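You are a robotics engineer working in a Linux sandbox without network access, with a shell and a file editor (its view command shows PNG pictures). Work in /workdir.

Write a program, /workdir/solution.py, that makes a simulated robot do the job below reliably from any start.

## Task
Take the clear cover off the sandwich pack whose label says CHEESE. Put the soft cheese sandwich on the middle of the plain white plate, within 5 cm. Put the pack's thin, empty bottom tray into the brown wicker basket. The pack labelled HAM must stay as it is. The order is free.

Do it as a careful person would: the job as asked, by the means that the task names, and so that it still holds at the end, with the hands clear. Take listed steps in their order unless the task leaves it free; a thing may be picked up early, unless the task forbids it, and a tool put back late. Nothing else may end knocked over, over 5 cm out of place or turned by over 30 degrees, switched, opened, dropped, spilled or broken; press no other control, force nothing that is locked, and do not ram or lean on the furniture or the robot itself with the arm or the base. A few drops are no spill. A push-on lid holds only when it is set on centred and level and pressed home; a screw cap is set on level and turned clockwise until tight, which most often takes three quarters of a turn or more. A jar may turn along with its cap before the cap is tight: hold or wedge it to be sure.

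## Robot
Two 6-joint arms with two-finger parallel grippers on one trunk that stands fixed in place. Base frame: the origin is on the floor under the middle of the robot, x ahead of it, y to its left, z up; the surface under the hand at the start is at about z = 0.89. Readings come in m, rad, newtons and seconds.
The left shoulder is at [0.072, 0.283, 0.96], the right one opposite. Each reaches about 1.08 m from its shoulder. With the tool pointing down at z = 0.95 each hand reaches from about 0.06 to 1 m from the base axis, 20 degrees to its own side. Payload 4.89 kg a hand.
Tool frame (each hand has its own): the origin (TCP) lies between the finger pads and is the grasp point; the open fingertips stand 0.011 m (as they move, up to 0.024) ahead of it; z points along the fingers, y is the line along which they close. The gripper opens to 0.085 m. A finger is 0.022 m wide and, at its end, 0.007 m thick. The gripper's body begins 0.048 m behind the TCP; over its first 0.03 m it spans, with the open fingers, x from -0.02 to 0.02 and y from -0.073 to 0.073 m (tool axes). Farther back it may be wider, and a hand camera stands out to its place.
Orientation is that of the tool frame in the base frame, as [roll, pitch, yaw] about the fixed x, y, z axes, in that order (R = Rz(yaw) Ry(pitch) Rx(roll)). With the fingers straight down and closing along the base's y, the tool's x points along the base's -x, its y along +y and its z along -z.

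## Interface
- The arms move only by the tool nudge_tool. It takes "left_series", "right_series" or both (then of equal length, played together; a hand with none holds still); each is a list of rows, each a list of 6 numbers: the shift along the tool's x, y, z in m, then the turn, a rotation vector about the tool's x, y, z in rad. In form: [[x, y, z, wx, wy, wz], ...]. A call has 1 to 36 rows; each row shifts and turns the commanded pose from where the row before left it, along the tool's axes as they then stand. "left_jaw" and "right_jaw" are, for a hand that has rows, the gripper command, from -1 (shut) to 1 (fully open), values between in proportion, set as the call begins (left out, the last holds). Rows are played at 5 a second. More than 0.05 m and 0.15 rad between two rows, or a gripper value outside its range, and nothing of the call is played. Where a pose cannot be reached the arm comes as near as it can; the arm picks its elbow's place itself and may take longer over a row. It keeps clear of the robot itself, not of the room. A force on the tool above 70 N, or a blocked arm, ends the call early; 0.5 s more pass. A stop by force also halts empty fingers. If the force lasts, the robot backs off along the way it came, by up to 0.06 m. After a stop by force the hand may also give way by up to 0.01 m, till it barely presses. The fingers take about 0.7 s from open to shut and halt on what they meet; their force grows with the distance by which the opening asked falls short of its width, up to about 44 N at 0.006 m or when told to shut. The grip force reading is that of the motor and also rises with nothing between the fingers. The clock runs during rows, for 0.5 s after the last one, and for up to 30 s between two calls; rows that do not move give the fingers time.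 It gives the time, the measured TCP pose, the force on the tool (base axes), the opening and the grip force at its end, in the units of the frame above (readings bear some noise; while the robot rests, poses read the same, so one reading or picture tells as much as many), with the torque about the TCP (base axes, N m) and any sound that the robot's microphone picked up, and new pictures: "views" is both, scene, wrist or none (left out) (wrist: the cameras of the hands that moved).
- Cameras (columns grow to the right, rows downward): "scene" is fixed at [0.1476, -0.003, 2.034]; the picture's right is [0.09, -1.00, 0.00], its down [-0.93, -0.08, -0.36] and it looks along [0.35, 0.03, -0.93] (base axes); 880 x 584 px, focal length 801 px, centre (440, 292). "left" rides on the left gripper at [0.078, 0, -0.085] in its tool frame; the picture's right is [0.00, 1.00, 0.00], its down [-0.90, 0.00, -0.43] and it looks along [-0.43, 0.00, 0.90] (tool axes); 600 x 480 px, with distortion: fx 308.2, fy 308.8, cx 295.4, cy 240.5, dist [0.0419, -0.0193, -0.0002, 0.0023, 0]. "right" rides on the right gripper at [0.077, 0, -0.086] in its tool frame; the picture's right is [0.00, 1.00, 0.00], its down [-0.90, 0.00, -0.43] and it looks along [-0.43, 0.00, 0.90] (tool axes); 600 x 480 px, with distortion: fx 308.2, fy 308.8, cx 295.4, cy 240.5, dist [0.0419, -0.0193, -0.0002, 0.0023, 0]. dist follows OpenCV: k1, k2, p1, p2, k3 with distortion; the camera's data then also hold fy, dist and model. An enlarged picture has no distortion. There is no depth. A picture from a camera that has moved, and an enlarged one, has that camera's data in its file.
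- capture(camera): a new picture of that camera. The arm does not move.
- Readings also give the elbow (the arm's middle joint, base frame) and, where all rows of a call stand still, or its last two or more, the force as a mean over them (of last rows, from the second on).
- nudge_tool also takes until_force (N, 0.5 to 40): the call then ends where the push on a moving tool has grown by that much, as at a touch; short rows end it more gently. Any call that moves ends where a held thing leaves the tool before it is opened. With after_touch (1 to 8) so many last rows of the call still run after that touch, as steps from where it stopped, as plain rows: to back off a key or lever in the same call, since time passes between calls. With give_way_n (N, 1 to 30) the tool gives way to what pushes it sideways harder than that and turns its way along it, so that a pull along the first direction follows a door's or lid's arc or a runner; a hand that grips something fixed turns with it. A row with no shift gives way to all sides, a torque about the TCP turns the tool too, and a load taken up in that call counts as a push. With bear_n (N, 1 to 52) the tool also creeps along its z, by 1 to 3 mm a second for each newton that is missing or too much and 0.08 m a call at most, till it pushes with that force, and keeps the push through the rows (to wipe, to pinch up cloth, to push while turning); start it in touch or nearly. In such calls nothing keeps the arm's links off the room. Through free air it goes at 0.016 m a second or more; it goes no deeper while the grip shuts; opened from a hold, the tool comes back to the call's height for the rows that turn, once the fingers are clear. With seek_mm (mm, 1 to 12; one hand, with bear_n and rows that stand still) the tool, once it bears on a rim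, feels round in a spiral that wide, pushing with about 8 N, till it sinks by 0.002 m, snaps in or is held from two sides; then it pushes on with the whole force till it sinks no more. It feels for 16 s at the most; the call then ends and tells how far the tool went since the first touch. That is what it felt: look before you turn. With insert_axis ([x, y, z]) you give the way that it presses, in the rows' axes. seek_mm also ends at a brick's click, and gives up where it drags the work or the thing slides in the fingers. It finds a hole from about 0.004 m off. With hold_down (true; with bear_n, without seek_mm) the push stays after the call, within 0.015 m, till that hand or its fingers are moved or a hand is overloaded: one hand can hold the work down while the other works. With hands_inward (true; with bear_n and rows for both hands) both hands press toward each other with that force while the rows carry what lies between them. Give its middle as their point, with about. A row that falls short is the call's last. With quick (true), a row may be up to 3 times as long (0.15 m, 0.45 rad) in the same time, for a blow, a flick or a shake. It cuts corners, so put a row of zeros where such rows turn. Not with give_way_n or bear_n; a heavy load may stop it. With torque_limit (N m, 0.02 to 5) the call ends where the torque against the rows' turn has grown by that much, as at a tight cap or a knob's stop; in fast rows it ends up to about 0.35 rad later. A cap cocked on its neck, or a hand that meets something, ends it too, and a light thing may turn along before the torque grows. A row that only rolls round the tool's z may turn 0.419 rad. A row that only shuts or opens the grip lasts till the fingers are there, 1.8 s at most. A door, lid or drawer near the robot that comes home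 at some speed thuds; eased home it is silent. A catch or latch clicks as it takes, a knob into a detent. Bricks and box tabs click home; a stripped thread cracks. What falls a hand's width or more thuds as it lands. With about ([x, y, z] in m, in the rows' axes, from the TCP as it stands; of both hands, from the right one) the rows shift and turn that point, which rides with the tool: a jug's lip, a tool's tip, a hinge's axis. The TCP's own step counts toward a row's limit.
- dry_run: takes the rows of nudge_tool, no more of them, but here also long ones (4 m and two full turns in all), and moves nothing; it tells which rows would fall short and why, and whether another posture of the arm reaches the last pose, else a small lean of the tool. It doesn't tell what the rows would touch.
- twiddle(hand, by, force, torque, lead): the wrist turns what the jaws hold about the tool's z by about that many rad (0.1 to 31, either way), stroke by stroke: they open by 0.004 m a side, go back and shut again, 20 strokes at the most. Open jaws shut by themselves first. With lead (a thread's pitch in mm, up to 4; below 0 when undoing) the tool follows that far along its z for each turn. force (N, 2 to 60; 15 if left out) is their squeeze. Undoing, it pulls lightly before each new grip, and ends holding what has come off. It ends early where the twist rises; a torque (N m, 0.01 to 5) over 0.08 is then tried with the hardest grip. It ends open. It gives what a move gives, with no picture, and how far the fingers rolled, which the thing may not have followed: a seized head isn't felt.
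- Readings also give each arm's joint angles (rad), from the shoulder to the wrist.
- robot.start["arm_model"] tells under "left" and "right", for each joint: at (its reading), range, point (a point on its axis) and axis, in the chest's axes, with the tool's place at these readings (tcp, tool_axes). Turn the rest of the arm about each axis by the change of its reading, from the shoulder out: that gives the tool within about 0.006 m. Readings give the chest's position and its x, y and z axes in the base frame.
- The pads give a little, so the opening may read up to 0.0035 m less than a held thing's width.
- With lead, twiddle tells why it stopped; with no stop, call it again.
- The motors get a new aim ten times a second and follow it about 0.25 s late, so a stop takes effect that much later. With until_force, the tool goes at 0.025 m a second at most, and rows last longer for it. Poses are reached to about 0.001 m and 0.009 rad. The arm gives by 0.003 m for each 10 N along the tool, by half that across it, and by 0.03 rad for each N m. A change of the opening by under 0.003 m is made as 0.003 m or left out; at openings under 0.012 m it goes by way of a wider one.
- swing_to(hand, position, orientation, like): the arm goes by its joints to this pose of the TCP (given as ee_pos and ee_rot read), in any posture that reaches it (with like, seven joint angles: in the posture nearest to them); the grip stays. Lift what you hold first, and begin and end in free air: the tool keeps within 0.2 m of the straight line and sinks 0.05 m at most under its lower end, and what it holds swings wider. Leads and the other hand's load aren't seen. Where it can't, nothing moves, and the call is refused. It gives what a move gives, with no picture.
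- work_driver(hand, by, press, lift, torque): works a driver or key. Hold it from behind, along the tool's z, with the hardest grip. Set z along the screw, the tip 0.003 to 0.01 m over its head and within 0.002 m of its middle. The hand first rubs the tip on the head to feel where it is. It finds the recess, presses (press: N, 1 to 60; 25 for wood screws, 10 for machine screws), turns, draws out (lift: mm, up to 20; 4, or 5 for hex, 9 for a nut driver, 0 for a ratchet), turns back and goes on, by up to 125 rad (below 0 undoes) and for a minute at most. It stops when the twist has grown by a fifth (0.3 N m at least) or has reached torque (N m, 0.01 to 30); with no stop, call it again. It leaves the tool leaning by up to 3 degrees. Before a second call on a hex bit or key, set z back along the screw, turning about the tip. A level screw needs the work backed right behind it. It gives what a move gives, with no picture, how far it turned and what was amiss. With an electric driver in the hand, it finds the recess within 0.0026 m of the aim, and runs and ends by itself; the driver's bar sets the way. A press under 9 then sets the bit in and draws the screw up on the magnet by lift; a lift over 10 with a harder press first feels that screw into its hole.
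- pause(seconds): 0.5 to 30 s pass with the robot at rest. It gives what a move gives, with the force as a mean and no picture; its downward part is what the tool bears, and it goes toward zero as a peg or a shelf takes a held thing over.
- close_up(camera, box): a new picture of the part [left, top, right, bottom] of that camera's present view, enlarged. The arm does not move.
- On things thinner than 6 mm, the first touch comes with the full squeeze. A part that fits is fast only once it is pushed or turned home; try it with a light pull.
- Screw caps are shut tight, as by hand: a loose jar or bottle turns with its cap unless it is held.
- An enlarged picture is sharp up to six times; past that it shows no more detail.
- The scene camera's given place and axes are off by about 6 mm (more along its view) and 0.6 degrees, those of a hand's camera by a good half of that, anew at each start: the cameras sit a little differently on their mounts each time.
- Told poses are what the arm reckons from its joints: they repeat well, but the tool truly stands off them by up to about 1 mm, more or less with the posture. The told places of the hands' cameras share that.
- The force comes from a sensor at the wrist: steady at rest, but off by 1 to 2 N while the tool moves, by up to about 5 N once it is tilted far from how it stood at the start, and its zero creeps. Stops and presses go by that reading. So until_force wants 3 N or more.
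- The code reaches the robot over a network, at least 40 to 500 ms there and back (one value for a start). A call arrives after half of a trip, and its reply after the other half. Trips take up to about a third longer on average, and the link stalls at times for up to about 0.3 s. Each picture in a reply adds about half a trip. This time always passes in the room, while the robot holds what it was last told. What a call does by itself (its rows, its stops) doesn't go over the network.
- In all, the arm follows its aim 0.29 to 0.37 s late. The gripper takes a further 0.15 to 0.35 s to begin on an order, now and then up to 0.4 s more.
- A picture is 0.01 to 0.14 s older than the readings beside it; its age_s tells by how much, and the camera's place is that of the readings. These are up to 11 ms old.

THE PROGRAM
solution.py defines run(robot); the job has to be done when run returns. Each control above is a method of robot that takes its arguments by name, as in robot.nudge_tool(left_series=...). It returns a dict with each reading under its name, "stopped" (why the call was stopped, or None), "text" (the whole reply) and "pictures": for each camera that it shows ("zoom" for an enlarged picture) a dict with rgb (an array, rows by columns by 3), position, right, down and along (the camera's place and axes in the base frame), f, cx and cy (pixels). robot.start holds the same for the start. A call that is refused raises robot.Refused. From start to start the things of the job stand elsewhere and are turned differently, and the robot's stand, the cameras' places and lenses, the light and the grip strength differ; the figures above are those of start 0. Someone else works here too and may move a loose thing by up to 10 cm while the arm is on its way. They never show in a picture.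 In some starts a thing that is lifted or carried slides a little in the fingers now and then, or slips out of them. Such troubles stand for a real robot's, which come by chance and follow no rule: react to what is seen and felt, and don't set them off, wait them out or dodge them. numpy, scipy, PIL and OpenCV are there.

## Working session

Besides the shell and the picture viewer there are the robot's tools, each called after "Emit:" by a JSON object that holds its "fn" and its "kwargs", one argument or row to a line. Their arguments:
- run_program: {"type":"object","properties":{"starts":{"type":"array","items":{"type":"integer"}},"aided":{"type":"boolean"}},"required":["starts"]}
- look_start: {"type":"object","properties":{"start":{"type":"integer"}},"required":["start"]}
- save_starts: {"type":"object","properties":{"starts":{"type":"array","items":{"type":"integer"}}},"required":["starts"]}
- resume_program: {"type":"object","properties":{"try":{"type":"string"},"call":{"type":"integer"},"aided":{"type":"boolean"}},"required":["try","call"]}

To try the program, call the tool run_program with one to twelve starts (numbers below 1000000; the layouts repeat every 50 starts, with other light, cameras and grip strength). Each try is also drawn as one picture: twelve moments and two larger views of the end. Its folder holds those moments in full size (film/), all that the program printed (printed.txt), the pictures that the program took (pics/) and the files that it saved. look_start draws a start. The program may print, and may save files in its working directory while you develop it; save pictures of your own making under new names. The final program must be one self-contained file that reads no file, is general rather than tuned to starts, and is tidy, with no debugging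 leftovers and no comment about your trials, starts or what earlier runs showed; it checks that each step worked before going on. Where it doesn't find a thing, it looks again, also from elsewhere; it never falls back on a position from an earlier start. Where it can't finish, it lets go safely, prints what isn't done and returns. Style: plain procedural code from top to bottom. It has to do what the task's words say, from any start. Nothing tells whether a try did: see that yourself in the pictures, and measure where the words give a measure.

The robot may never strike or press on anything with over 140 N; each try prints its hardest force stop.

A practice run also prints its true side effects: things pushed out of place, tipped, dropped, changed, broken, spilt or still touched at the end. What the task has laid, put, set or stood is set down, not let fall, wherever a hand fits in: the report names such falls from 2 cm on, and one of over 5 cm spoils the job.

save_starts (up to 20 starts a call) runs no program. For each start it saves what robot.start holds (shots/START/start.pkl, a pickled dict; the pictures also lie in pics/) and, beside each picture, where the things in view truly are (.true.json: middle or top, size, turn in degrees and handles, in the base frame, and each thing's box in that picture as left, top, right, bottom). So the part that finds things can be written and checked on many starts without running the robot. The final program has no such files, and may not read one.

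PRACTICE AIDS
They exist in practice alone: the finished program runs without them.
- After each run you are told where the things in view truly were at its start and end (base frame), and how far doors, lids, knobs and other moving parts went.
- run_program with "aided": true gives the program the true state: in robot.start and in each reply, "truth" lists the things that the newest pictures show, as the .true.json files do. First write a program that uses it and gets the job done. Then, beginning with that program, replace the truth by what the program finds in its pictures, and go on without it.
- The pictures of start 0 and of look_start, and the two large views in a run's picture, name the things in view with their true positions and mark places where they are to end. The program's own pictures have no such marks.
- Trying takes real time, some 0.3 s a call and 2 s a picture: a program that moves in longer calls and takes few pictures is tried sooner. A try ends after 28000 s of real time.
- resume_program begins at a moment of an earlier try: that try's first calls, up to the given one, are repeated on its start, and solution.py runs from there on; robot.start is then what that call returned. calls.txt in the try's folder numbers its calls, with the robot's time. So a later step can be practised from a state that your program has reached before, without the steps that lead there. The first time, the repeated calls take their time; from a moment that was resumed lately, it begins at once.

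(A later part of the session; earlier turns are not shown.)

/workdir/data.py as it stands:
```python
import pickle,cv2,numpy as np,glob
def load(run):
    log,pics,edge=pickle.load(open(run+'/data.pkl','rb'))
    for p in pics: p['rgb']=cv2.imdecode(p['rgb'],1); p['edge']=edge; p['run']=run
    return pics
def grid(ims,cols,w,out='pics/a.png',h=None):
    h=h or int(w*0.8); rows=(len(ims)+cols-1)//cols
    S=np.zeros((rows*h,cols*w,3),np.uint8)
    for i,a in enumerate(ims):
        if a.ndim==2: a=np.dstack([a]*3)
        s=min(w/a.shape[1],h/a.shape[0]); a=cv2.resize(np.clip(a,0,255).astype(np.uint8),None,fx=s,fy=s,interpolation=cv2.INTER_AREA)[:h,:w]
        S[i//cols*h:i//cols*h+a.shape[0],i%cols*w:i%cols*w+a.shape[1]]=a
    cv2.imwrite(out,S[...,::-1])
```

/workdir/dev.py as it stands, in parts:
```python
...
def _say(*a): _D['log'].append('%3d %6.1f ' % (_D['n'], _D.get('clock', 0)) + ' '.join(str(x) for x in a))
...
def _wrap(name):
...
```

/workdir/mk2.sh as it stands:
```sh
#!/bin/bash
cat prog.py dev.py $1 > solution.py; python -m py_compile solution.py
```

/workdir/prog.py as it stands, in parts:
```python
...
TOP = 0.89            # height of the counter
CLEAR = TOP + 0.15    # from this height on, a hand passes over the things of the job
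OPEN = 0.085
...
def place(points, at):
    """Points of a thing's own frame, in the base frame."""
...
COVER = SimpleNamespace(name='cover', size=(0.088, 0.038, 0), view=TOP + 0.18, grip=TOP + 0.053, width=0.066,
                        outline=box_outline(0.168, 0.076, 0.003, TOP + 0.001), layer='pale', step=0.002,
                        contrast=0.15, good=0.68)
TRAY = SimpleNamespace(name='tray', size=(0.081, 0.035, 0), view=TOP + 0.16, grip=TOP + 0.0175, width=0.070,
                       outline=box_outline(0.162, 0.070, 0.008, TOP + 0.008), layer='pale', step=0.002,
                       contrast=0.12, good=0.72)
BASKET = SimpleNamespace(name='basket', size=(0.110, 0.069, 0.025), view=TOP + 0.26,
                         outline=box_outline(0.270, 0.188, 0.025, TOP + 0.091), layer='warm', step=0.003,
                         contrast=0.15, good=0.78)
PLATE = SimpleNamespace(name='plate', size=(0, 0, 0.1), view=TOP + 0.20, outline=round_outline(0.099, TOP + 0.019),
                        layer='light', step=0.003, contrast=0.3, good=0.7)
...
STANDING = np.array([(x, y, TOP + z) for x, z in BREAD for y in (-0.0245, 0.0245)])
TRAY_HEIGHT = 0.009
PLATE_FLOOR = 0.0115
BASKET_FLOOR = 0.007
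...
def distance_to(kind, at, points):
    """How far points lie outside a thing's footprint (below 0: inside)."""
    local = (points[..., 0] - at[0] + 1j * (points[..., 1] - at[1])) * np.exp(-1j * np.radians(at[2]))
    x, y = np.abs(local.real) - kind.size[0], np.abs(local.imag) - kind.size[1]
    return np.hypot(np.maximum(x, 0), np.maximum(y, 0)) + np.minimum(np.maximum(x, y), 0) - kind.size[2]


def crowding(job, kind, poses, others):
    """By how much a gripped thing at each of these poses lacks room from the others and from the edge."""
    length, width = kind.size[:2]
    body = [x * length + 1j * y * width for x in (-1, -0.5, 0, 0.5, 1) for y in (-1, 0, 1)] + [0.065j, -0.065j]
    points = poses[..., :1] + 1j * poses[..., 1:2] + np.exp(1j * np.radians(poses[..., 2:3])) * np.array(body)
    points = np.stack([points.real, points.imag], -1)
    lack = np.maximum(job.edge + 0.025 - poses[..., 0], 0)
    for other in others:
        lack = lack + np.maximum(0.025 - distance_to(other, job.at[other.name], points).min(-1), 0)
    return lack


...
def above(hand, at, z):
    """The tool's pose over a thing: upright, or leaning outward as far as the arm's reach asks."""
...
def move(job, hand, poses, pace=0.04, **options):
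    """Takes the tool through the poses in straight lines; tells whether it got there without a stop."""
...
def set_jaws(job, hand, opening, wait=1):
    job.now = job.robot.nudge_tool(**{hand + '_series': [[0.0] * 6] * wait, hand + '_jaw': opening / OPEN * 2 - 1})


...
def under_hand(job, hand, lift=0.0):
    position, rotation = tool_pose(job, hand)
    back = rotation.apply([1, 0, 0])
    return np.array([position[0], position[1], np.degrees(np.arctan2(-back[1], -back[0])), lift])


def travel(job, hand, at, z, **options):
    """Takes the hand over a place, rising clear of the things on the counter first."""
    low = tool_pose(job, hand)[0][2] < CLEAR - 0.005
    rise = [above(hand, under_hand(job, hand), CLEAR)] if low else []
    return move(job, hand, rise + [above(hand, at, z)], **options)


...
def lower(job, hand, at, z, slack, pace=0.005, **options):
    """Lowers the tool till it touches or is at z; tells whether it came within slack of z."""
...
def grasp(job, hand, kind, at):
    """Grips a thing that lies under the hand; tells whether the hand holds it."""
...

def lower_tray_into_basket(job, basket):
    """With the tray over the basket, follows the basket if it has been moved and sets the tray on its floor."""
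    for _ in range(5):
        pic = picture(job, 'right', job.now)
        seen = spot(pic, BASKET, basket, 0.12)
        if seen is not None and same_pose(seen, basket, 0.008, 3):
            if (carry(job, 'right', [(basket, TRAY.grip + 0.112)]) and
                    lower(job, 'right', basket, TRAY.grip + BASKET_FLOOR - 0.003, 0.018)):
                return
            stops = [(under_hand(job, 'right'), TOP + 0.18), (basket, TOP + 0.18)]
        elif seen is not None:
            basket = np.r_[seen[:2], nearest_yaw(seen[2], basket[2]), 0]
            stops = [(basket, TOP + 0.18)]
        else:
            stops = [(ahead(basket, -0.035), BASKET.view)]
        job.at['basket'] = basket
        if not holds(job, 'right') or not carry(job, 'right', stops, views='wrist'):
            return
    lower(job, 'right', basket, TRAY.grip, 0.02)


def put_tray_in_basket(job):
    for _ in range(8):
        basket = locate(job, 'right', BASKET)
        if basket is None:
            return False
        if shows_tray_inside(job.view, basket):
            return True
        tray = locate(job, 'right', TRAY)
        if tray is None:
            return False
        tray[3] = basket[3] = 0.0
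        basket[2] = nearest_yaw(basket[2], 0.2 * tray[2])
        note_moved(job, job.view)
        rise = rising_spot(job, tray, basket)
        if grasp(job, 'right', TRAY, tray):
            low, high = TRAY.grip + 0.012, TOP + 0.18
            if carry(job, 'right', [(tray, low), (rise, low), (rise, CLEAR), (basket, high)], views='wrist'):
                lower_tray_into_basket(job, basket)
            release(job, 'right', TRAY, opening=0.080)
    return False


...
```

```bash
cd /workdir && cat dev.py bang.sh ds2.py; ls runs | tail -30
```

```text
# ======== development wrapper ========
import pickle, sys, warnings
warnings.simplefilter('ignore')
np.set_printoptions(precision=4, suppress=True, linewidth=200)
_D = dict(log=[], pics=[], K={}, n=0, job=None)
_run = run
def _say(*a): _D['log'].append('%3d %6.1f ' % (_D['n'], _D.get('clock', 0)) + ' '.join(str(x) for x in a))
def _note(r, name):
    K = _D['K']
    st = [f.f_code.co_name for f in _frames()]
    if 'clock' in r: _D['clock'] = r['clock']; _D['r'] = r
    for t in r.get('truth', []):
        n = t['name']
        if n in ('sandwich pack', 'sandwich pack cover') and t['centre'][1] > 0.4 and t['centre'][0] > 0.69 and t.get('yaw') == -96: continue
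        if n in ('side plate', 'wicker basket', 'ham sandwich') and n in K and np.linalg.norm(np.subtract(t['centre'], K[n]['centre'])) > 0.003:
            _say('! MOVED', n, K[n]['centre'], K[n].get('yaw'), t['centre'], t.get('yaw'))
        K[n] = t
    for c, p in r.get('pictures', {}).items():
        _D['pics'].append(dict(p, cam=c, K=dict(K), tag='/'.join(st[::-1]), n=_D['n'], gap=_D['r'].get(c + '_finger_gap'), rgb=cv2.imencode('.jpg', p['rgb'], [1, 97])[1],
                               mount=None if _D['job'] is None else _D['job'].mount[c].copy()))
    if 'clock' in r:
        heard = [l for l in r['text'].split('\n') if l.startswith('heard')]
        _say('!' if heard or (r['stopped'] and 'as was asked' not in r['stopped']) else '.', '<'.join(st[:4]), 'L', r['left_ee_pos'], r['left_finger_gap'], r['left_grasp_force'], 'R', r['right_ee_pos'], r['right_finger_gap'], r['right_grasp_force'], (r['stopped'] or '')[:90], *heard)
    return r
def _frames():
    f = sys._getframe(2)
    while f is not None and f.f_code.co_name != 'run':
        if not f.f_code.co_name.startswith(('_', '<')): yield f
        f = f.f_back
class _Robot:
    def __init__(s, r): s.r = r; s.Refused = r.Refused; s.start = _note(r.start, 'start')
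    def __getattr__(s, n):
        def _call(**k):
            _D['n'] += 1
            return _note(getattr(s.r, n)(**k), n)
        return _call
_NAMES = dict(cover='sandwich pack cover', tray='sandwich pack', basket='wicker basket', plate='side plate', sandwich='cheese sandwich')
def _true(kind):
    t = _D['K'].get(_NAMES[kind.name])
    if t is None: return None
    yaw = t.get('yaw', 0) + (90 if kind.name in ('cover', 'tray') else 0); c = np.array(t['centre'][:2])
    if 'corners' in t:
        q = np.array(t['corners']); d = max(q[0] - q[1], q[1] - q[2], key=np.linalg.norm); yaw = np.degrees(np.arctan2(d[1], d[0])); c = q.mean(0)[:2]
    if kind.name == 'cover': c = c + 0.004 * heading(yaw)
    return np.r_[c, yaw, 0]
def _wrap(name):
    f = globals()[name]
    def _w(*a, **k):
        if a and isinstance(a[0], SimpleNamespace) and hasattr(a[0], 'robot'): _D['job'] = a[0]
        out = f(*a, **k)
        kind = next((x for x in a if isinstance(x, SimpleNamespace) and hasattr(x, 'name')), SANDWICH if name == 'fit_sandwich' else None)
        at = out[0] if isinstance(out, tuple) else out; e = ''
        if kind is not None and isinstance(at, np.ndarray) and _true(kind) is not None and name != 'via_point':
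            T = _true(kind); e = 'err %.1f %.1f %.1f' % (*(1000 * (at - T)[:2]), 0 if kind is PLATE else nearest_yaw(at[2] - T[2]))
        shown = out if not isinstance(out, tuple) else ' '.join(str(np.round(x, 4 if isinstance(x, np.ndarray) else 2)) for x in out)
        if name == 'still_there':
            _p = picture(a[0], a[1], a[0].now); _f = (fit_sandwich(_p, a[3], 0.03) if kind is SANDWICH else fit_outline(_p, kind, a[3])); e = 'fit %.2f off %s' % (_f[1], (_f[0] - a[3]) * (1000, 1000, 1, 1000))
        if name == 'calibrate': e = str(a[0].mount[a[1]] * 1000)
        _say('!' if name in _LOUD and (out is None or out is False) else '-', name, kind.name if kind else '', shown, e)
        return out
    globals()[name] = _w
_LOUD = ('close_in', 'grasp', 'carry', 'calibrate', 'unsnap', 'reach_for_tray_end', 'still_there', 'lower', 'bring_pack_to_edge', 'read_label', 'find_edge')
for _n in _LOUD + ('scan_outline', 'fit_sandwich', 'spot_edge', 'shows_tray_inside', 'has_flange', 'via_point', 'cover_spot', 'rising_spot', 'survey'):
    if _n in globals(): _wrap(_n)
def run(robot):
    try: _run(_Robot(robot))
    finally:
        pickle.dump((_D['log'], _D['pics'], 0), open('data.pkl', 'wb'))
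        open('log.txt', 'w').write('\n'.join(_D['log']) + '\n')
#!/bin/bash
for d in $(ls -dv runs/$1_start*); do echo == $d; grep '!' $d/log.txt | grep -v 'heard: pop' | sed 's/stopped in row/row/; s/; the commanded.*th//' | cut -c1-230; done
from data import *
import glob, importlib, warnings
from types import SimpleNamespace
import prog as P
np.set_printoptions(precision=4, suppress=True, linewidth=200)
NAMES = dict(cover='sandwich pack cover', tray='sandwich pack', basket='wicker basket', plate='side plate', sandwich='cheese sandwich')
def true(K, kind):
    t = K.get(NAMES[kind.name])
    if t is None: return None
    yaw = t.get('yaw', 0) + (90 if kind.name in ('cover', 'tray') else 0); c = np.array(t['centre'][:2])
    if 'corners' in t:
        q = np.array(t['corners']); d = max(q[0] - q[1], q[1] - q[2], key=np.linalg.norm); yaw = np.degrees(np.arctan2(d[1], d[0])); c = q.mean(0)[:2]
    if kind.name == 'cover': c = c + 0.004 * P.heading(yaw)
    return np.r_[c, P.nearest_yaw(yaw), 0]
def pics(runs, want=lambda p: True):
    for pat in runs:
      for r in sorted(glob.glob('runs/' + pat)):
        log, PP, _ = pickle.load(open(r + '/data.pkl', 'rb'))[:3]
        job = SimpleNamespace(cast={}, mount={}, now={})
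        for p in PP:
            c = p['cam']; p['run'] = r[5:]
            if c in job.cast and not want(p): continue
            p['rgb'] = cv2.imdecode(p['rgb'], 1)
            job.mount[c] = np.zeros(3) if p['mount'] is None else p['mount']
            job.now = {c + '_finger_gap': p['gap']}
            q = P.picture(job, c, dict(pictures={c: p}))
            if want(p): yield q
def lab(a,t):
    a=np.clip(a,0,255).astype(np.uint8)
    if a.ndim==2: a=np.dstack([a]*3)
    a=np.ascontiguousarray(a); s=a.shape[1]/600
    cv2.putText(a,t,(3,int(25*s)+3),0,0.9*s,(255,255,0),max(1,int(2*s))); return a
030_start9
031_start11
032_start12
033_start5
034_start8
035_start8
036_start14
036_start15
036_start16
036_start17
036_start19
036_start21
036_start22
036_start23
036_start3
036_start4
036_start7
036_start8
037_start23
037_start24
037_start25
037_start26
037_start27
037_start28
037_start29
037_start30
037_start31
037_start32
037_start4
037_start7
```

```bash
cd /workdir && ./mk2.sh && echo ok
```

```text
ok
```

Emit:
{"fn": "run_program", "kwargs": {
  "starts": [33,34,35,36,37,38,39,51,52,56,60,61],
  "aided": true
}}

```text
start 33: the program ran to its end; ended at 176 s after 79 calls; force stops 0; side effects: none; picture: runs/038_start33/film.png
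truly, at the start (base frame, m): sandwich pack middle [0.62, -0.05, 0.894], turned -90.0 degrees; cheese sandwich middle [0.619, -0.051, 0.915]; side plate middle [0.525, 0.462, 0.9], turned 165.0 degrees; wicker basket middle [0.651, -0.307, 0.939], turned 12.0 degrees; sandwich pack cover middle [0.616, -0.05, 0.939], turned -90.0 degrees
truly, at the end (base frame, m): sandwich pack middle [0.652, -0.307, 0.9], turned -79.0 degrees; cheese sandwich middle [0.528, 0.46, 0.918]; side plate middle [0.525, 0.462, 0.9], turned 165.0 degrees; wicker basket middle [0.651, -0.307, 0.939], turned 12.0 degrees; fork middle [0.577, -0.691, 0.907], turned -37.0 degrees; fork middle [0.558, -0.715, 0.903], turned -34.0 degrees; spotted plate middle [0.55, -0.75, 0.899], turned -90.0 degrees; sandwich pack cover middle [0.756, 0.535, 0.939], turned -96.0 degrees; ham sandwich middle [0.76, 0.535, 0.916]
truly, parts that move: top drawer slides from 0 (shut) to 380 (open) mm: 0 at the start, 0 to 0 on the way, 0 at the end; toaster browning dial turns from 0 (shut) to 250 (open) degrees: 100 at the start, 100 to 100 on the way, 100 at the end
The job is done.

start 34: the program ran to its end; ended at 195 s after 78 calls; force stops 0; side effects: none; picture: runs/038_start34/film.png
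truly, at the start (base frame, m): sandwich pack middle [0.62, -0.05, 0.894], turned -90.0 degrees; cheese sandwich middle [0.619, -0.051, 0.915]; side plate middle [0.728, 0.177, 0.9], turned -58.0 degrees; wicker basket middle [0.714, -0.313, 0.939], turned 74.0 degrees; sandwich pack cover middle [0.616, -0.05, 0.939], turned -90.0 degrees
truly, at the end (base frame, m): sandwich pack middle [0.713, -0.314, 0.9], turned -17.0 degrees; cheese sandwich middle [0.731, 0.178, 0.918]; side plate middle [0.728, 0.177, 0.9], turned -58.0 degrees; wicker basket middle [0.714, -0.313, 0.939], turned 74.0 degrees; fork middle [0.577, -0.691, 0.907], turned -37.0 degrees; fork middle [0.558, -0.715, 0.903], turned -34.0 degrees; spotted plate middle [0.55, -0.75, 0.899], turned -90.0 degrees; sandwich pack cover middle [0.756, 0.535, 0.939], turned -96.0 degrees; ham sandwich middle [0.76, 0.535, 0.916]
truly, parts that move: microwave door turns from 0 (shut) to 98 (open) degrees: 0 at the start, 0 to 0 on the way, 0 at the end
The job is done.

start 35: the program ran to its end; ended at 230 s after 82 calls; force stops 0; side effects: none; picture: runs/038_start35/film.png
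truly, at the start (base frame, m): sandwich pack middle [0.62, -0.1, 0.894], turned -90.0 degrees; cheese sandwich middle [0.619, -0.101, 0.915]; side plate middle [0.646, 0.166, 0.9], turned 8.0 degrees; wicker basket middle [0.727, -0.344, 0.939], turned 11.0 degrees; sandwich pack cover middle [0.616, -0.1, 0.939], turned -90.0 degrees
truly, at the end (base frame, m): sandwich pack middle [0.728, -0.345, 0.9], turned -79.0 degrees; cheese sandwich middle [0.649, 0.167, 0.918]; side plate middle [0.646, 0.166, 0.9], turned 8.0 degrees; wicker basket middle [0.727, -0.344, 0.939], turned 11.0 degrees; fork middle [0.577, -0.741, 0.907], turned -37.0 degrees; fork middle [0.558, -0.765, 0.903], turned -34.0 degrees; mug middle [0.72, 0.615, 0.937], turned -140.0 degrees; sandwich pack cover middle [0.756, 0.485, 0.939], turned -96.0 degrees; spotted plate middle [0.55, -0.8, 0.899], turned -90.0 degrees; ham sandwich middle [0.76, 0.485, 0.916]
The job is done.

start 36: the program ran to its end; ended at 186 s after 83 calls; force stops 0; side effects: none; picture: runs/038_start36/film.png
truly, at the start (base frame, m): sandwich pack middle [0.57, -0.05, 0.894], turned -90.0 degrees; cheese sandwich middle [0.569, -0.051, 0.915]; side plate middle [0.586, 0.227, 0.9], turned 12.0 degrees; wicker basket middle [0.745, -0.316, 0.939], turned 54.0 degrees; sandwich pack cover middle [0.566, -0.05, 0.939], turned -90.0 degrees
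truly, at the end (base frame, m): sandwich pack middle [0.745, -0.317, 0.9], turned -34.0 degrees; cheese sandwich middle [0.59, 0.229, 0.918]; side plate middle [0.586, 0.227, 0.9], turned 12.0 degrees; wicker basket middle [0.745, -0.316, 0.939], turned 54.0 degrees; fork middle [0.527, -0.691, 0.907], turned -37.0 degrees; fork middle [0.508, -0.715, 0.903], turned -34.0 degrees; spotted plate middle [0.5, -0.75, 0.899], turned -90.0 degrees; sandwich pack cover middle [0.706, 0.535, 0.939], turned -96.0 degrees; ham sandwich middle [0.71, 0.535, 0.916]; microwave door middle [0.675, -0.752, 1.043], turned to 0.0 degrees (shut 0.0, open 98.0); mug middle [0.67, 0.665, 0.937], turned -140.0 degrees; sandwich pack middle [0.71, 0.535, 0.894], turned -96.0 degrees
truly, parts that move: microwave door turns from 0 (shut) to 98 (open) degrees: 0 at the start, 0 to 0 on the way, 0 at the end
The job is done.

start 37: the program ran to its end; ended at 182 s after 79 calls; force stops 0; side effects: none; picture: runs/038_start37/film.png
truly, at the start (base frame, m): sandwich pack middle [0.67, -0.1, 0.894], turned -90.0 degrees; cheese sandwich middle [0.669, -0.101, 0.915]; side plate middle [0.564, 0.346, 0.9], turned 68.0 degrees; wicker basket middle [0.781, -0.442, 0.939], turned -3.0 degrees
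truly, at the end (base frame, m): sandwich pack middle [0.781, -0.441, 0.9], turned -93.0 degrees; cheese sandwich middle [0.568, 0.345, 0.918]; side plate middle [0.564, 0.346, 0.9], turned 68.0 degrees; wicker basket middle [0.781, -0.442, 0.939], turned -3.0 degrees; fork middle [0.627, -0.741, 0.907], turned -37.0 degrees; fork middle [0.608, -0.765, 0.903], turned -34.0 degrees
truly, parts that move: microwave door turns from 0 (shut) to 98 (open) degrees: 0 at the start, 0 to 0 on the way, 0 at the end; top drawer slides from 0 (shut) to 380 (open) mm: 0 at the start, 0 to 0 on the way, 0 at the end
The job is done.

start 38: the program ran to its end; ended at 221 s after 80 calls; force stops 0; side effects: none; picture: runs/038_start38/film.png
truly, at the start (base frame, m): sandwich pack middle [0.67, -0.15, 0.894], turned -90.0 degrees; cheese sandwich middle [0.669, -0.151, 0.915]; side plate middle [0.762, 0.098, 0.9], turned 172.0 degrees; wicker basket middle [0.869, -0.378, 0.939], turned 150.0 degrees; sandwich pack cover middle [0.666, -0.15, 0.939], turned -90.0 degrees
truly, at the end (base frame, m): sandwich pack middle [0.87, -0.379, 0.9], turned -120.0 degrees; cheese sandwich middle [0.765, 0.098, 0.918]; side plate middle [0.762, 0.098, 0.9], turned 172.0 degrees; wicker basket middle [0.869, -0.378, 0.939], turned 150.0 degrees
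The job is done.

start 39: the program ran to its end; ended at 202 s after 88 calls; force stops 0; side effects: none; picture: runs/038_start39/film.png
truly, at the start (base frame, m): sandwich pack middle [0.67, -0.1, 0.894], turned -90.0 degrees; cheese sandwich middle [0.669, -0.101, 0.915]; side plate middle [0.559, 0.264, 0.9], turned -33.0 degrees; wicker basket middle [0.678, -0.399, 0.939], turned 22.0 degrees
truly, at the end (base frame, m): sandwich pack middle [0.678, -0.399, 0.9], turned -68.0 degrees; cheese sandwich middle [0.562, 0.265, 0.918]; side plate middle [0.559, 0.264, 0.9], turned -33.0 degrees; wicker basket middle [0.678, -0.399, 0.939], turned 22.0 degrees; fork middle [0.608, -0.765, 0.903], turned -34.0 degrees
truly, parts that move: microwave door turns from 0 (shut) to 98 (open) degrees: 0 at the start, 0 to 0 on the way, 0 at the end; top drawer slides from 0 (shut) to 380 (open) mm: 0 at the start, 0 to 0 on the way, 0 at the end
The job is done.

start 51: the program ran to its end; ended at 190 s after 78 calls; force stops 0; side effects: none; picture: runs/038_start51/film.png
truly, at the start (base frame, m): sandwich pack middle [0.57, -0.05, 0.894], turned -90.0 degrees; cheese sandwich middle [0.569, -0.051, 0.915]; side plate middle [0.633, 0.18, 0.9], turned 81.0 degrees; wicker basket middle [0.763, -0.301, 0.939], turned -117.0 degrees; sandwich pack cover middle [0.566, -0.05, 0.939], turned -90.0 degrees
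truly, at the end (base frame, m): sandwich pack middle [0.762, -0.298, 0.9], turned -27.0 degrees; cheese sandwich middle [0.636, 0.179, 0.918]; side plate middle [0.633, 0.18, 0.9], turned 81.0 degrees; wicker basket middle [0.763, -0.301, 0.939], turned -117.0 degrees; fork middle [0.527, -0.691, 0.907], turned -37.0 degrees; fork middle [0.508, -0.715, 0.903], turned -34.0 degrees; spotted plate middle [0.5, -0.75, 0.899], turned -90.0 degrees; sandwich pack cover middle [0.706, 0.535, 0.939], turned -96.0 degrees; ham sandwich middle [0.71, 0.535, 0.916]; microwave door middle [0.675, -0.752, 1.043], turned to 0.0 degrees (shut 0.0, open 98.0); mug middle [0.67, 0.665, 0.937], turned -140.0 degrees; sandwich pack middle [0.71, 0.535, 0.894], turned -96.0 degrees
truly, parts that move: microwave door turns from 0 (shut) to 98 (open) degrees: 0 at the start, 0 to 0 on the way, 0 at the end
The job is done.

start 52: the program ran to its end; ended at 233 s after 88 calls; force stops 0; side effects: none; picture: runs/038_start52/film.png
truly, at the start (base frame, m): sandwich pack middle [0.62, -0.1, 0.894], turned -90.0 degrees; cheese sandwich middle [0.619, -0.1, 0.915]; side plate middle [0.604, 0.155, 0.9], turned 3.0 degrees; wicker basket middle [0.765, -0.407, 0.939], turned 22.0 degrees
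truly, at the end (base frame, m): sandwich pack middle [0.765, -0.409, 0.9], turned -68.0 degrees; cheese sandwich middle [0.608, 0.154, 0.918]; side plate middle [0.604, 0.155, 0.9], turned 3.0 degrees; wicker basket middle [0.765, -0.407, 0.939], turned 22.0 degrees; fork middle [0.577, -0.741, 0.907], turned -37.0 degrees; fork middle [0.559, -0.765, 0.903], turned -34.0 degrees; mug middle [0.72, 0.615, 0.937], turned -140.0 degrees; sandwich pack cover middle [0.756, 0.485, 0.939], turned -96.0 degrees; spotted plate middle [0.55, -0.8, 0.899], turned -90.0 degrees; ham sandwich middle [0.76, 0.485, 0.916]
truly, parts that move: microwave door turns from 0 (shut) to 98 (open) degrees: 0 at the start, 0 to 0 on the way, 0 at the end
The job is done.

start 56: the program ran to its end; ended at 211 s after 78 calls; force stops 0; side effects: none; picture: runs/038_start56/film.png
truly, at the start (base frame, m): sandwich pack middle [0.67, -0.15, 0.894], turned -90.0 degrees; cheese sandwich middle [0.669, -0.15, 0.915]; side plate middle [0.836, 0.131, 0.9], turned 93.0 degrees; wicker basket middle [0.743, -0.501, 0.939], turned -92.0 degrees
truly, at the end (base frame, m): sandwich pack middle [0.743, -0.499, 0.9], turned -2.0 degrees; cheese sandwich middle [0.838, 0.129, 0.918]; side plate middle [0.836, 0.131, 0.9], turned 93.0 degrees; wicker basket middle [0.743, -0.501, 0.939], turned -92.0 degrees
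truly, parts that move: microwave door turns from 0 (shut) to 98 (open) degrees: 0 at the start, 0 to 0 on the way, 0 at the end
The job is done.

start 60: the program ran to its end; ended at 216 s after 90 calls; force stops 0; side effects: none; picture: runs/038_start60/film.png
truly, at the start (base frame, m): sandwich pack middle [0.62, -0.15, 0.894], turned -90.0 degrees; cheese sandwich middle [0.619, -0.151, 0.915]; side plate middle [0.72, 0.157, 0.9], turned -68.0 degrees; wicker basket middle [0.737, -0.435, 0.939], turned 65.0 degrees; sandwich pack cover middle [0.616, -0.15, 0.939], turned -90.0 degrees; sandwich pack cover middle [0.756, 0.435, 0.939], turned -96.0 degrees; ham sandwich middle [0.76, 0.435, 0.916]
truly, at the end (base frame, m): sandwich pack middle [0.799, -0.48, 0.9], turned -24.0 degrees; cheese sandwich middle [0.723, 0.157, 0.918]; side plate middle [0.72, 0.157, 0.9], turned -68.0 degrees; wicker basket middle [0.797, -0.481, 0.939], turned 66.0 degrees; mug middle [0.72, 0.565, 0.937], turned -140.0 degrees; sandwich pack cover middle [0.756, 0.435, 0.939], turned -96.0 degrees; fork middle [0.577, -0.791, 0.907], turned -37.0 degrees; ham sandwich middle [0.76, 0.435, 0.916]
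truly, parts that move: microwave door turns from 0 (shut) to 98 (open) degrees: 0 at the start, 0 to 0 on the way, 0 at the end
The job is done.

start 61: the program ran to its end; ended at 192 s after 78 calls; force stops 0; side effects: none; picture: runs/038_start61/film.png
truly, at the start (base frame, m): sandwich pack middle [0.62, -0.05, 0.894], turned -90.0 degrees; cheese sandwich middle [0.619, -0.05, 0.915]; side plate middle [0.678, 0.267, 0.9], turned 170.0 degrees; wicker basket middle [0.827, -0.32, 0.939], turned 76.0 degrees
truly, at the end (base frame, m): sandwich pack middle [0.827, -0.32, 0.9], turned -13.0 degrees; cheese sandwich middle [0.681, 0.268, 0.918]; side plate middle [0.678, 0.267, 0.9], turned 170.0 degrees; wicker basket middle [0.827, -0.32, 0.939], turned 76.0 degrees; fork middle [0.577, -0.691, 0.907], turned -37.0 degrees; fork middle [0.559, -0.715, 0.903], turned -34.0 degrees; spotted plate middle [0.55, -0.75, 0.899], turned -90.0 degrees; sandwich pack cover middle [0.756, 0.535, 0.939], turned -96.0 degrees; ham sandwich middle [0.76, 0.535, 0.916]
truly, parts that move: microwave door turns from 0 (shut) to 98 (open) degrees: 0 at the start, 0 to 0 on the way, 0 at the end; top drawer slides from 0 (shut) to 380 (open) mm: 0 at the start, 0 to 0 on the way, 0 at the end
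The job is done.
```

```bash
cd /workdir && ./bang.sh 038
```

```text
== runs/038_start33
== runs/038_start34
== runs/038_start35
== runs/038_start36
== runs/038_start37
== runs/038_start38
== runs/038_start39
== runs/038_start51
== runs/038_start52
 70  189.3 ! move<carry<put_tray_in_basket L [0.3801, 0.4795, 1.1504] 0.0851 0.0 R [0.4934, -0.305, 0.9644] 0.0639 0.2 row 9 (right hand): the held thing left the toole
 70  189.3 ! carry  False 
== runs/038_start56
== runs/038_start60
 71  176.7 ! move<carry<put_tray_in_basket L [0.3805, 0.4803, 1.1499] 0.0851 0.0 R [0.6703, -0.4033, 1.0608] 0.0644 0.1 row 18 (right hand): the held thing left the tool
 71  176.7 ! carry  False 
 78  188.6 ! MOVED wicker basket [0.737, -0.435, 0.939] 65.0 [0.797, -0.481, 0.939] 66.0
== runs/038_start61
```

View /workdir/runs/038_start60/film.png

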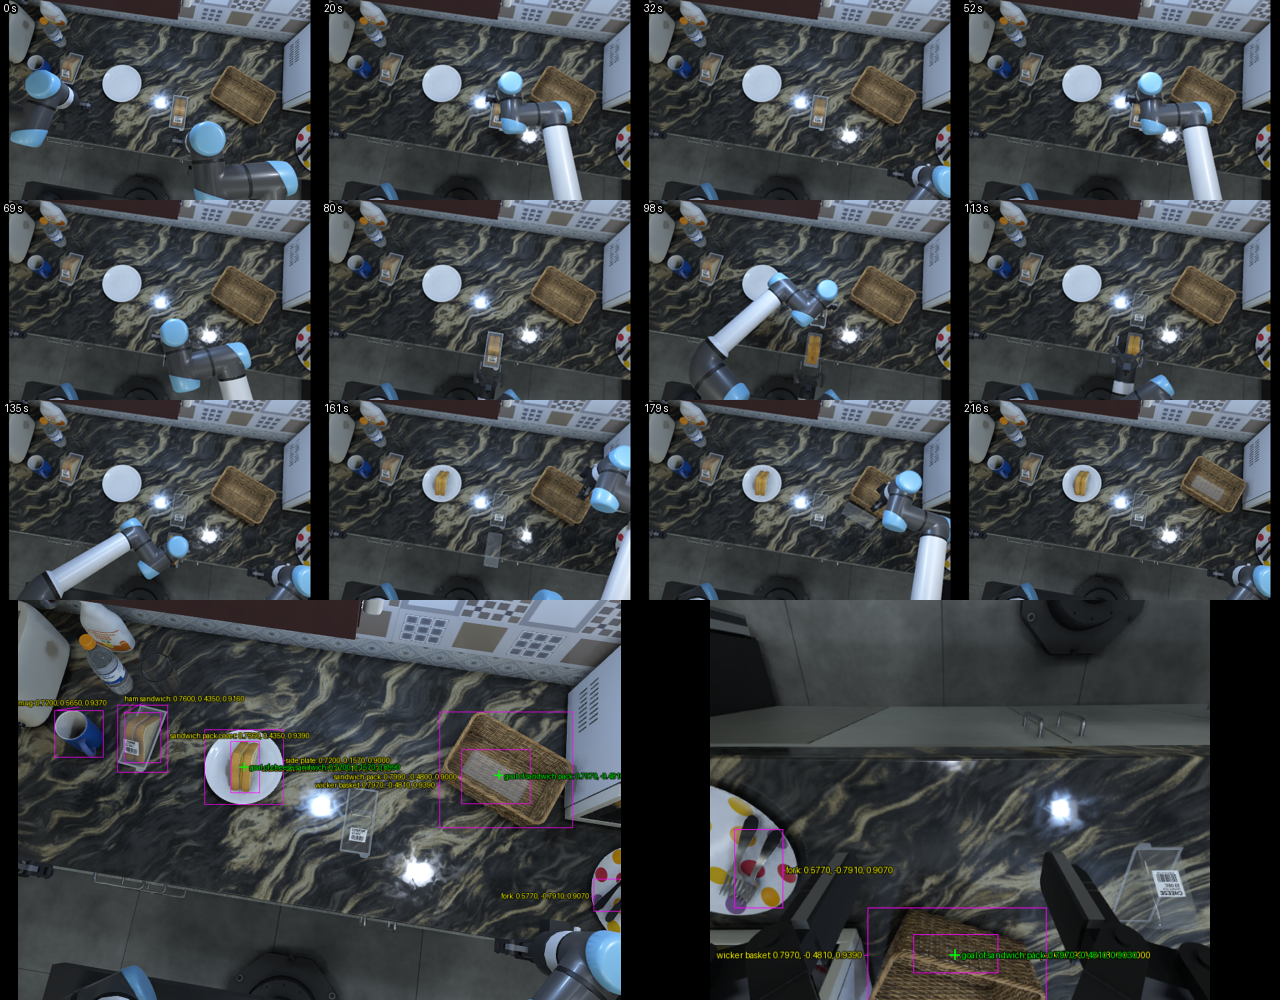

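```bash
cd /workdir && awk '$1>=66' runs/038_start60/log.txt | cut -c1-220
```

```text
 66  161.2 . move<travel<view_from<close_in L [0.3803, 0.4804, 1.1499] 0.0851 0.0 R [0.7243, -0.4647, 1.1495] 0.0851 0.1 
 66  161.2 - scan_outline basket [ 0.7388 -0.4329 65.2851  0.001 ] 0.96 0.85 err 1.8 2.1 0.3
 66  161.2 - close_in basket [ 0.7388 -0.4329 65.2851  0.001 ] err 1.8 2.1 0.3
 66  161.2 - shows_tray_inside  False 
 67  164.8 . move<travel<view_from<close_in L [0.3804, 0.4803, 1.1498] 0.0851 0.0 R [0.4327, -0.149, 1.0506] 0.0851 0.1 
 67  164.8 - scan_outline tray [ 0.4348 -0.1473  0.434  -0.0001] 0.95 1.0 err 1.8 1.7 0.4
 67  164.8 - has_flange  False 
 67  164.8 - close_in tray [ 0.4348 -0.1473  0.434  -0.0001] err 1.8 1.7 0.4
 67  164.8 - scan_outline plate [ 0.6095  0.0515  0.     -0.0063] 0.36 0.2 err -110.5 -105.5 0.0
 67  164.8 - scan_outline basket [  0.6379  -0.3215 -47.8307  -0.0138] 0.44 0.13 err -99.1 113.5 67.2
 67  164.8 - rising_spot  [ 0.4948 -0.3273  0.434   0.    ] 
 68  167.2 . move<grasp<put_tray_in_basket L [0.3804, 0.4803, 1.1499] 0.0851 0.1 R [0.4356, -0.1478, 0.9479] 0.0851 0.1 
 68  167.2 - still_there tray True fit 0.99 off [ 0.9658  0.1617 -0.2988 -0.7141]
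 69  170.1 . move<lower<grasp<put_tray_in_basket L [0.3804, 0.4803, 1.1499] 0.0851 0.0 R [0.4344, -0.147, 0.9073] 0.0851 0.0 
 69  170.1 - lower  True 
 69  170.1 - still_there tray True fit 0.99 off [ 0.3775  0.1005 -0.0145 -1.6846]
 70  172.3 . set_jaws<grasp<put_tray_in_basket L [0.3804, 0.4803, 1.1498] 0.0851 0.1 R [0.4344, -0.147, 0.9074] 0.0699 18.2 
 70  172.3 - grasp tray True 
 71  176.7 ! move<carry<put_tray_in_basket L [0.3805, 0.4803, 1.1499] 0.0851 0.0 R [0.6703, -0.4033, 1.0608] 0.0644 0.1 stopped in row 18 (right hand): the held thing left the tool; the commanded pose is now th
 71  176.7 ! carry  False 
 72  178.2 . set_jaws<release<put_tray_in_basket L [0.3804, 0.4803, 1.1498] 0.0851 0.1 R [0.6702, -0.4033, 1.061] 0.0803 0.0 
 73  179.2 . move<release<put_tray_in_basket L [0.3804, 0.4803, 1.1498] 0.0851 0.0 R [0.6702, -0.4034, 1.061] 0.0803 0.0 
 74  180.5 . set_jaws<release<put_tray_in_basket L [0.3804, 0.4803, 1.1498] 0.0851 0.1 R [0.6702, -0.4035, 1.061] 0.0851 0.0 
 75  182.3 . move<travel<view_from<close_in L [0.3804, 0.4803, 1.1498] 0.0851 0.2 R [0.724, -0.4644, 1.15] 0.0851 0.1 
 75  182.3 - scan_outline basket [ 0.7387 -0.4333 64.4144  0.0005] 0.96 0.87 err 1.7 1.7 -0.6
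 75  182.3 - close_in basket [ 0.7387 -0.4333 64.4144  0.0005] err 1.7 1.7 -0.6
 75  182.3 - shows_tray_inside  False 
 76  184.3 . move<travel<view_from<close_in L [0.3804, 0.4803, 1.1498] 0.0851 0.1 R [0.6696, -0.4029, 1.0503] 0.0851 0.1 
 76  184.3 - scan_outline tray [ 0.6355 -0.3505 67.6784  0.0018] 1.0 0.88 err 1.5 -0.5 -0.3
 76  184.3 - has_flange  False 
 77  186.3 . move<travel<view_from<close_in L [0.3804, 0.4803, 1.1498] 0.0851 0.1 R [0.6358, -0.3511, 1.0497] 0.0851 0.0 
 77  186.3 - scan_outline tray [ 0.6349 -0.3495 67.9236  0.0005] 0.91 1.0 err 0.9 0.5 -0.1
 77  186.3 - has_flange  False 
 77  186.3 - close_in tray [ 0.6349 -0.3495 67.9236  0.0005] err 0.9 0.5 -0.1
 77  186.3 - scan_outline plate [ 0.6207  0.0489  0.     -0.0097] 0.06 0.02 err -99.3 -108.1 0.0
 77  186.3 - rising_spot  [ 0.5049 -0.3095 67.9236  0.    ] 
 78  188.6 ! MOVED wicker basket [0.737, -0.435, 0.939] 65.0 [0.797, -0.481, 0.939] 66.0
 78  188.6 . move<grasp<put_tray_in_basket L [0.3804, 0.4803, 1.1498] 0.0851 0.1 R [0.6353, -0.35, 0.9478] 0.0851 0.0 
 78  188.6 - still_there tray True fit 0.95 off [0.1722 0.8737 0.295  0.288 ]
 79  191.5 . move<lower<grasp<put_tray_in_basket L [0.3804, 0.4803, 1.1498] 0.0851 0.1 R [0.6345, -0.3495, 0.9072] 0.0851 0.0 
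 79  191.5 - lower  True 
 79  191.5 - still_there tray True fit 0.96 off [ 0.3092  0.8219  0.3413 -0.9044]
 80  193.2 . set_jaws<grasp<put_tray_in_basket L [0.3804, 0.4803, 1.1498] 0.0851 0.0 R [0.6345, -0.3495, 0.9072] 0.0699 18.9 
 80  193.2 - grasp tray True 
 81  197.5 . move<carry<put_tray_in_basket L [0.3804, 0.4803, 1.1499] 0.0851 0.0 R [0.7391, -0.4325, 1.0702] 0.0699 18.3 
 81  197.5 - carry  True 
 81  197.5 - scan_outline basket [ 0.7993 -0.4794 65.8176  0.0016] 0.82 0.48 err 2.3 1.6 -0.2
 82  199.3 . move<carry<lower_tray_into_basket<put_tray_in_basket L [0.3804, 0.4803, 1.1498] 0.0851 0.0 R [0.7985, -0.4796, 1.0707] 0.0699 18.0 
 82  199.3 - carry  True 
 82  199.3 - scan_outline basket [ 0.7997 -0.4767 66.0868  0.    ] 0.94 0.53 err 2.7 4.3 0.1
 83  200.7 . move<carry<lower_tray_into_basket<put_tray_in_basket L [0.3804, 0.4803, 1.1499] 0.0851 0.1 R [0.7992, -0.4785, 1.0194] 0.0699 18.6 
 83  200.7 - carry  True 
 84  206.1 . move<lower<lower_tray_into_basket<put_tray_in_basket L [0.3803, 0.4803, 1.1499] 0.0851 0.0 R [0.7996, -0.4792, 0.9162] 0.0699 18.2 stopped in row 22 (right hand): the force on the tool changed by as much as 
 84  206.1 - lower  True 
 85  207.5 . set_jaws<release<put_tray_in_basket L [0.3804, 0.4803, 1.1498] 0.0851 0.0 R [0.7996, -0.4792, 0.9162] 0.0799 0.1 
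 86  209.3 . move<release<put_tray_in_basket L [0.3804, 0.4803, 1.1499] 0.0851 0.1 R [0.7994, -0.4796, 1.0397] 0.0799 0.1 
 87  210.4 . set_jaws<release<put_tray_in_basket L [0.3804, 0.4803, 1.1498] 0.0851 0.2 R [0.7995, -0.4796, 1.0399] 0.0851 0.0 
 88  212.0 . move<travel<view_from<close_in L [0.3805, 0.4802, 1.1499] 0.0851 0.1 R [0.7855, -0.5116, 1.1496] 0.0851 0.0 
 88  212.0 - scan_outline basket [ 0.7978 -0.479  66.8257  0.0007] 0.97 0.85 err 0.8 2.0 0.8
 88  212.0 - close_in basket [ 0.7978 -0.479  66.8257  0.0007] err 0.8 2.0 0.8
 88  212.0 - shows_tray_inside  True 
 89  213.3 . move<travel<rest<clear_hands L [0.3804, 0.4803, 1.1499] 0.0851 0.0 R [0.7855, -0.5117, 1.1495] 0.0851 0.0 
 90  216.3 . move<travel<rest<clear_hands L [0.3797, 0.48, 1.1498] 0.0851 0.1 R [0.3799, -0.4795, 1.1498] 0.0851 0.1 
```

```bash
cd /workdir && cat > x4.py <<'EOF'

def _job(robot):
    return SimpleNamespace(robot=robot, now=robot.start, at={}, cast={}, level_at=None,
                          mount={camera: np.zeros(3) for camera in ('scene', 'left', 'right')})
def _t(job, name):
    return [(t['centre'], t.get('yaw'), t.get('tilt')) for t in job.now.get('truth', []) if t['name'] == name and t['centre'][1] < 0.3]
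def _run(robot):
    job = _job(robot)
    at = np.array([0.6349, -0.3495, 67.9, 0])
    for z in np.arange(1.03, 0.94, -0.012):
        move(job, 'right', [above('right', at, z)], 0.006, views='both')
        print(round(z, 3), job.now['right_wrist_force'], _t(job, 'wicker basket'))
EOF
./mk2.sh x4.py
```

```text
(no output)
```

Emit:
{"fn": "resume_program", "kwargs": {
  "try": "038_start60",
  "call": 77,
  "aided": true
}}

```text
start 60: the program ran to its end; ended at 200 s after 8 calls; force stops 0; side effects: none; picture: runs/039_start60/film.png
truly, at the start (base frame, m): sandwich pack middle [0.62, -0.15, 0.894], turned -90.0 degrees; cheese sandwich middle [0.619, -0.151, 0.915]; side plate middle [0.72, 0.157, 0.9], turned -68.0 degrees; wicker basket middle [0.737, -0.435, 0.939], turned 65.0 degrees; sandwich pack cover middle [0.616, -0.15, 0.939], turned -90.0 degrees; sandwich pack cover middle [0.756, 0.435, 0.939], turned -96.0 degrees; ham sandwich middle [0.76, 0.435, 0.916]
truly, at the end (base frame, m): sandwich pack middle [0.634, -0.35, 0.894], turned -22.0 degrees; cheese sandwich middle [0.723, 0.157, 0.918]; side plate middle [0.72, 0.157, 0.9], turned -68.0 degrees; wicker basket middle [0.797, -0.481, 0.939], turned 66.0 degrees; sandwich pack cover middle [0.627, -0.153, 0.93], turned -90.0 degrees; mug middle [0.72, 0.565, 0.937], turned -140.0 degrees; sandwich pack cover middle [0.756, 0.435, 0.939], turned -96.0 degrees; fork middle [0.577, -0.791, 0.907], turned -37.0 degrees; ham sandwich middle [0.76, 0.435, 0.916]
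truly, parts that move: microwave door turns from 0 (shut) to 98 (open) degrees: 0 at the start, 0 to 0 on the way, 0 at the end
1.03 [0.5, 0.1, 0.5] [([0.797, -0.481, 0.939], 66.0, 0)]
1.018 [-0.2, 0.0, 0.9] [([0.797, -0.481, 0.939], 66.0, 0)]
1.006 [-0.2, 0.1, 0.5] [([0.797, -0.481, 0.939], 66.0, 0)]
0.994 [0.0, -0.3, 0.8] [([0.797, -0.481, 0.939], 66.0, 0)]
0.982 [-0.2, -0.5, 0.2] [([0.797, -0.481, 0.939], 66.0, 0)]
0.97 [-0.1, -0.7, 0.4] [([0.797, -0.481, 0.939], 66.0, 0)]
0.958 [-0.4, -0.1, -0.1] [([0.797, -0.481, 0.939], 66.0, 0)]
0.946 [0.1, -0.4, 0.2] [([0.797, -0.481, 0.939], 66.0, 0)]
```

```bash
cd /workdir && cp prog.py prog_v038.py && python - <<'EOF'
s = open('prog.py').read()
def rep(a, b):
    global s
    assert s.count(a) == 1, (s.count(a), a)
    s = s.replace(a, b)
rep('''TRAY_HEIGHT = 0.009
''', '''HAND = [complex(x, y) for x in (-0.02, 0.02) for y in (-0.073, 0, 0.073)] + [-0.1 - 0.02j, -0.1 + 0.02j]  # from above
TRAY_HEIGHT = 0.009
''')
rep('''def crowding(job, kind, poses, others):
    """By how much a gripped thing at each of these poses lacks room from the others and from the edge."""
    length, width = kind.size[:2]
    body = [x * length + 1j * y * width for x in (-1, -0.5, 0, 0.5, 1) for y in (-1, 0, 1)] + [0.065j, -0.065j]
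    points = poses[..., :1] + 1j * poses[..., 1:2] + np.exp(1j * np.radians(poses[..., 2:3])) * np.array(body)
    points = np.stack([points.real, points.imag], -1)
    lack = np.maximum(job.edge + 0.025 - poses[..., 0], 0)
    for other in others:
        lack = lack + np.maximum(0.025 - distance_to(other, job.at[other.name], points).min(-1), 0)
    return lack
''', '''def lack_of_room(job, body, poses, others, margin):
    """By how much a body (its points as x + iy) at each of these poses is nearer to the others than the margin."""
    points = poses[..., :1] + 1j * poses[..., 1:2] + np.exp(1j * np.radians(poses[..., 2:3])) * np.array(body)
    points = np.stack([points.real, points.imag], -1)
    return sum(np.maximum(margin - distance_to(other, job.at[other.name], points).min(-1), 0) for other in others)


def crowding(job, kind, poses, others):
    """By how much a gripped thing at each of these poses lacks room from the others and from the edge."""
    body = [complex(x * kind.size[0], y * kind.size[1]) for x in (-1, -0.5, 0, 0.5, 1) for y in (-1, 0, 1)]
    return lack_of_room(job, body + HAND, poses, others, 0.022) + np.maximum(job.edge + 0.025 - poses[..., 0], 0)
''')
rep('''def lower_tray_into_basket(job, basket):
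''', '''def draw_tray_free(job, tray, goal):
    """Sets the shut fingertips on a tray that the open hand has no room to grip, and draws it toward the goal."""
    points = place([(x, y) for x in np.linspace(-0.06, 0.06, 5) for y in (-0.022, 0, 0.022)], tray)
    touches = np.array([(x, y, yaw, 0) for x, y in points for yaw in range(-110, 111, 10)])
    cost = 30 * lack_of_room(job, HAND, touches, (BASKET, COVER), 0.015) + np.abs(touches[:, 2]) / 2000
    touch = touches[np.argmin(cost + np.hypot(*(touches - goal)[:, :2].T))]
    travel(job, 'right', touch, CLEAR)
    set_jaws(job, 'right', 0)
    if lower(job, 'right', touch, TOP + TRAY_HEIGHT + 0.02, 0.008):
        move(job, 'right', [above('right', touch + goal - tray, job.now['right_ee_pos'][2])], 0.01, bear_n=4)
    travel(job, 'right', under_hand(job, 'right'), CLEAR)
    set_jaws(job, 'right', OPEN)
    job.at['tray'] = goal


def lower_tray_into_basket(job, basket):
''')
rep('''        if grasp(job, 'right', TRAY, tray):
''', '''        if lack_of_room(job, HAND, tray, (BASKET, COVER), 0.008) > 0:
            draw_tray_free(job, tray, rise)
        elif grasp(job, 'right', TRAY, tray):
''')
open('prog.py', 'w').write(s)
EOF
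cat > xdrop.py <<'EOF'

# test harness: lets go on purpose during some carries, to practise the recovery
_carry = carry
_PLAN = PLAN
_RNG = []
def _truth(job, names):
    r = job.robot.capture(camera='scene')
    return [(t['name'], t['centre'], t.get('yaw'), t.get('tilt')) for t in r.get('truth', []) if t['name'] in names and t['centre'][1] < 0.37]
def carry(job, hand, stops, **options):
    who = sys._getframe(1).f_code.co_name
    if not _RNG: _RNG.append(np.random.default_rng(int(job.robot.start['pictures']['scene']['rgb'].sum()) % 100003 + SEED))
    if not _PLAN.get(who) or len(stops) < 2:
        return _carry(job, hand, stops, **options)
    lo, hi = _PLAN[who].pop(0)
    way = [np.r_[under_hand(job, hand)[:3], job.now[hand + '_ee_pos'][2]]] + [np.r_[at[:3], z] for at, z in stops]
    fine = np.vstack([np.linspace(a, b, max(int(np.linalg.norm((a - b)[[0, 1, 3]]) / 0.002), 1), endpoint=False) for a, b in zip(way, way[1:])])
    leg = np.concatenate([[k] * max(int(np.linalg.norm((a - b)[[0, 1, 3]]) / 0.002), 1) for k, (a, b) in enumerate(zip(way, way[1:]))])
    u = _RNG[0].uniform(lo, hi)
    if who == 'put_tray_in_basket':
        i = int(np.argmax(distance_to(BASKET, job.at['basket'], fine) < u))
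    elif who == 'put_sandwich_on_plate':
        i = int(np.argmax(distance_to(PLATE, job.at['plate'], fine) < u))
    else:
        i = int(u * (len(fine) - 1))
    f = lambda q: (np.r_[q[:3], 0], q[3])
    if not _carry(job, hand, stops[:leg[i]] + [f(fine[i])]): return False
    j = min(i + 20, len(fine) - 1)
    gap = min(job.now[hand + '_finger_gap'] + 0.008, OPEN)
    move(job, hand, [above(hand, *f(fine[j]))], 0.035, **{hand + '_jaw': gap / OPEN * 2 - 1})
    job.now = job.robot.pause(seconds=1.0)
    _say('! DROP', who, round(u, 3), fine[i], _truth(job, dict(put_tray_in_basket=('sandwich pack', 'wicker basket'), put_sandwich_on_plate=('cheese sandwich', 'side plate')).get(who, ('sandwich pack cover', 'cheese sandwich'))))
    return False
_wrap('draw_tray_free')
EOF
cat > mkd.sh <<'EOF'
#!/bin/bash
(cat prog.py dev.py; echo "PLAN = $1"; echo "SEED = ${2:-0}"; cat xdrop.py) > solution.py; python -m py_compile solution.py
EOF
chmod +x mkd.sh; ./mkd.sh "dict(put_tray_in_basket=[(0.0, 0.08), (0.0, 0.05), (-0.02, 0.03)])"
```

```text
(no output)
```

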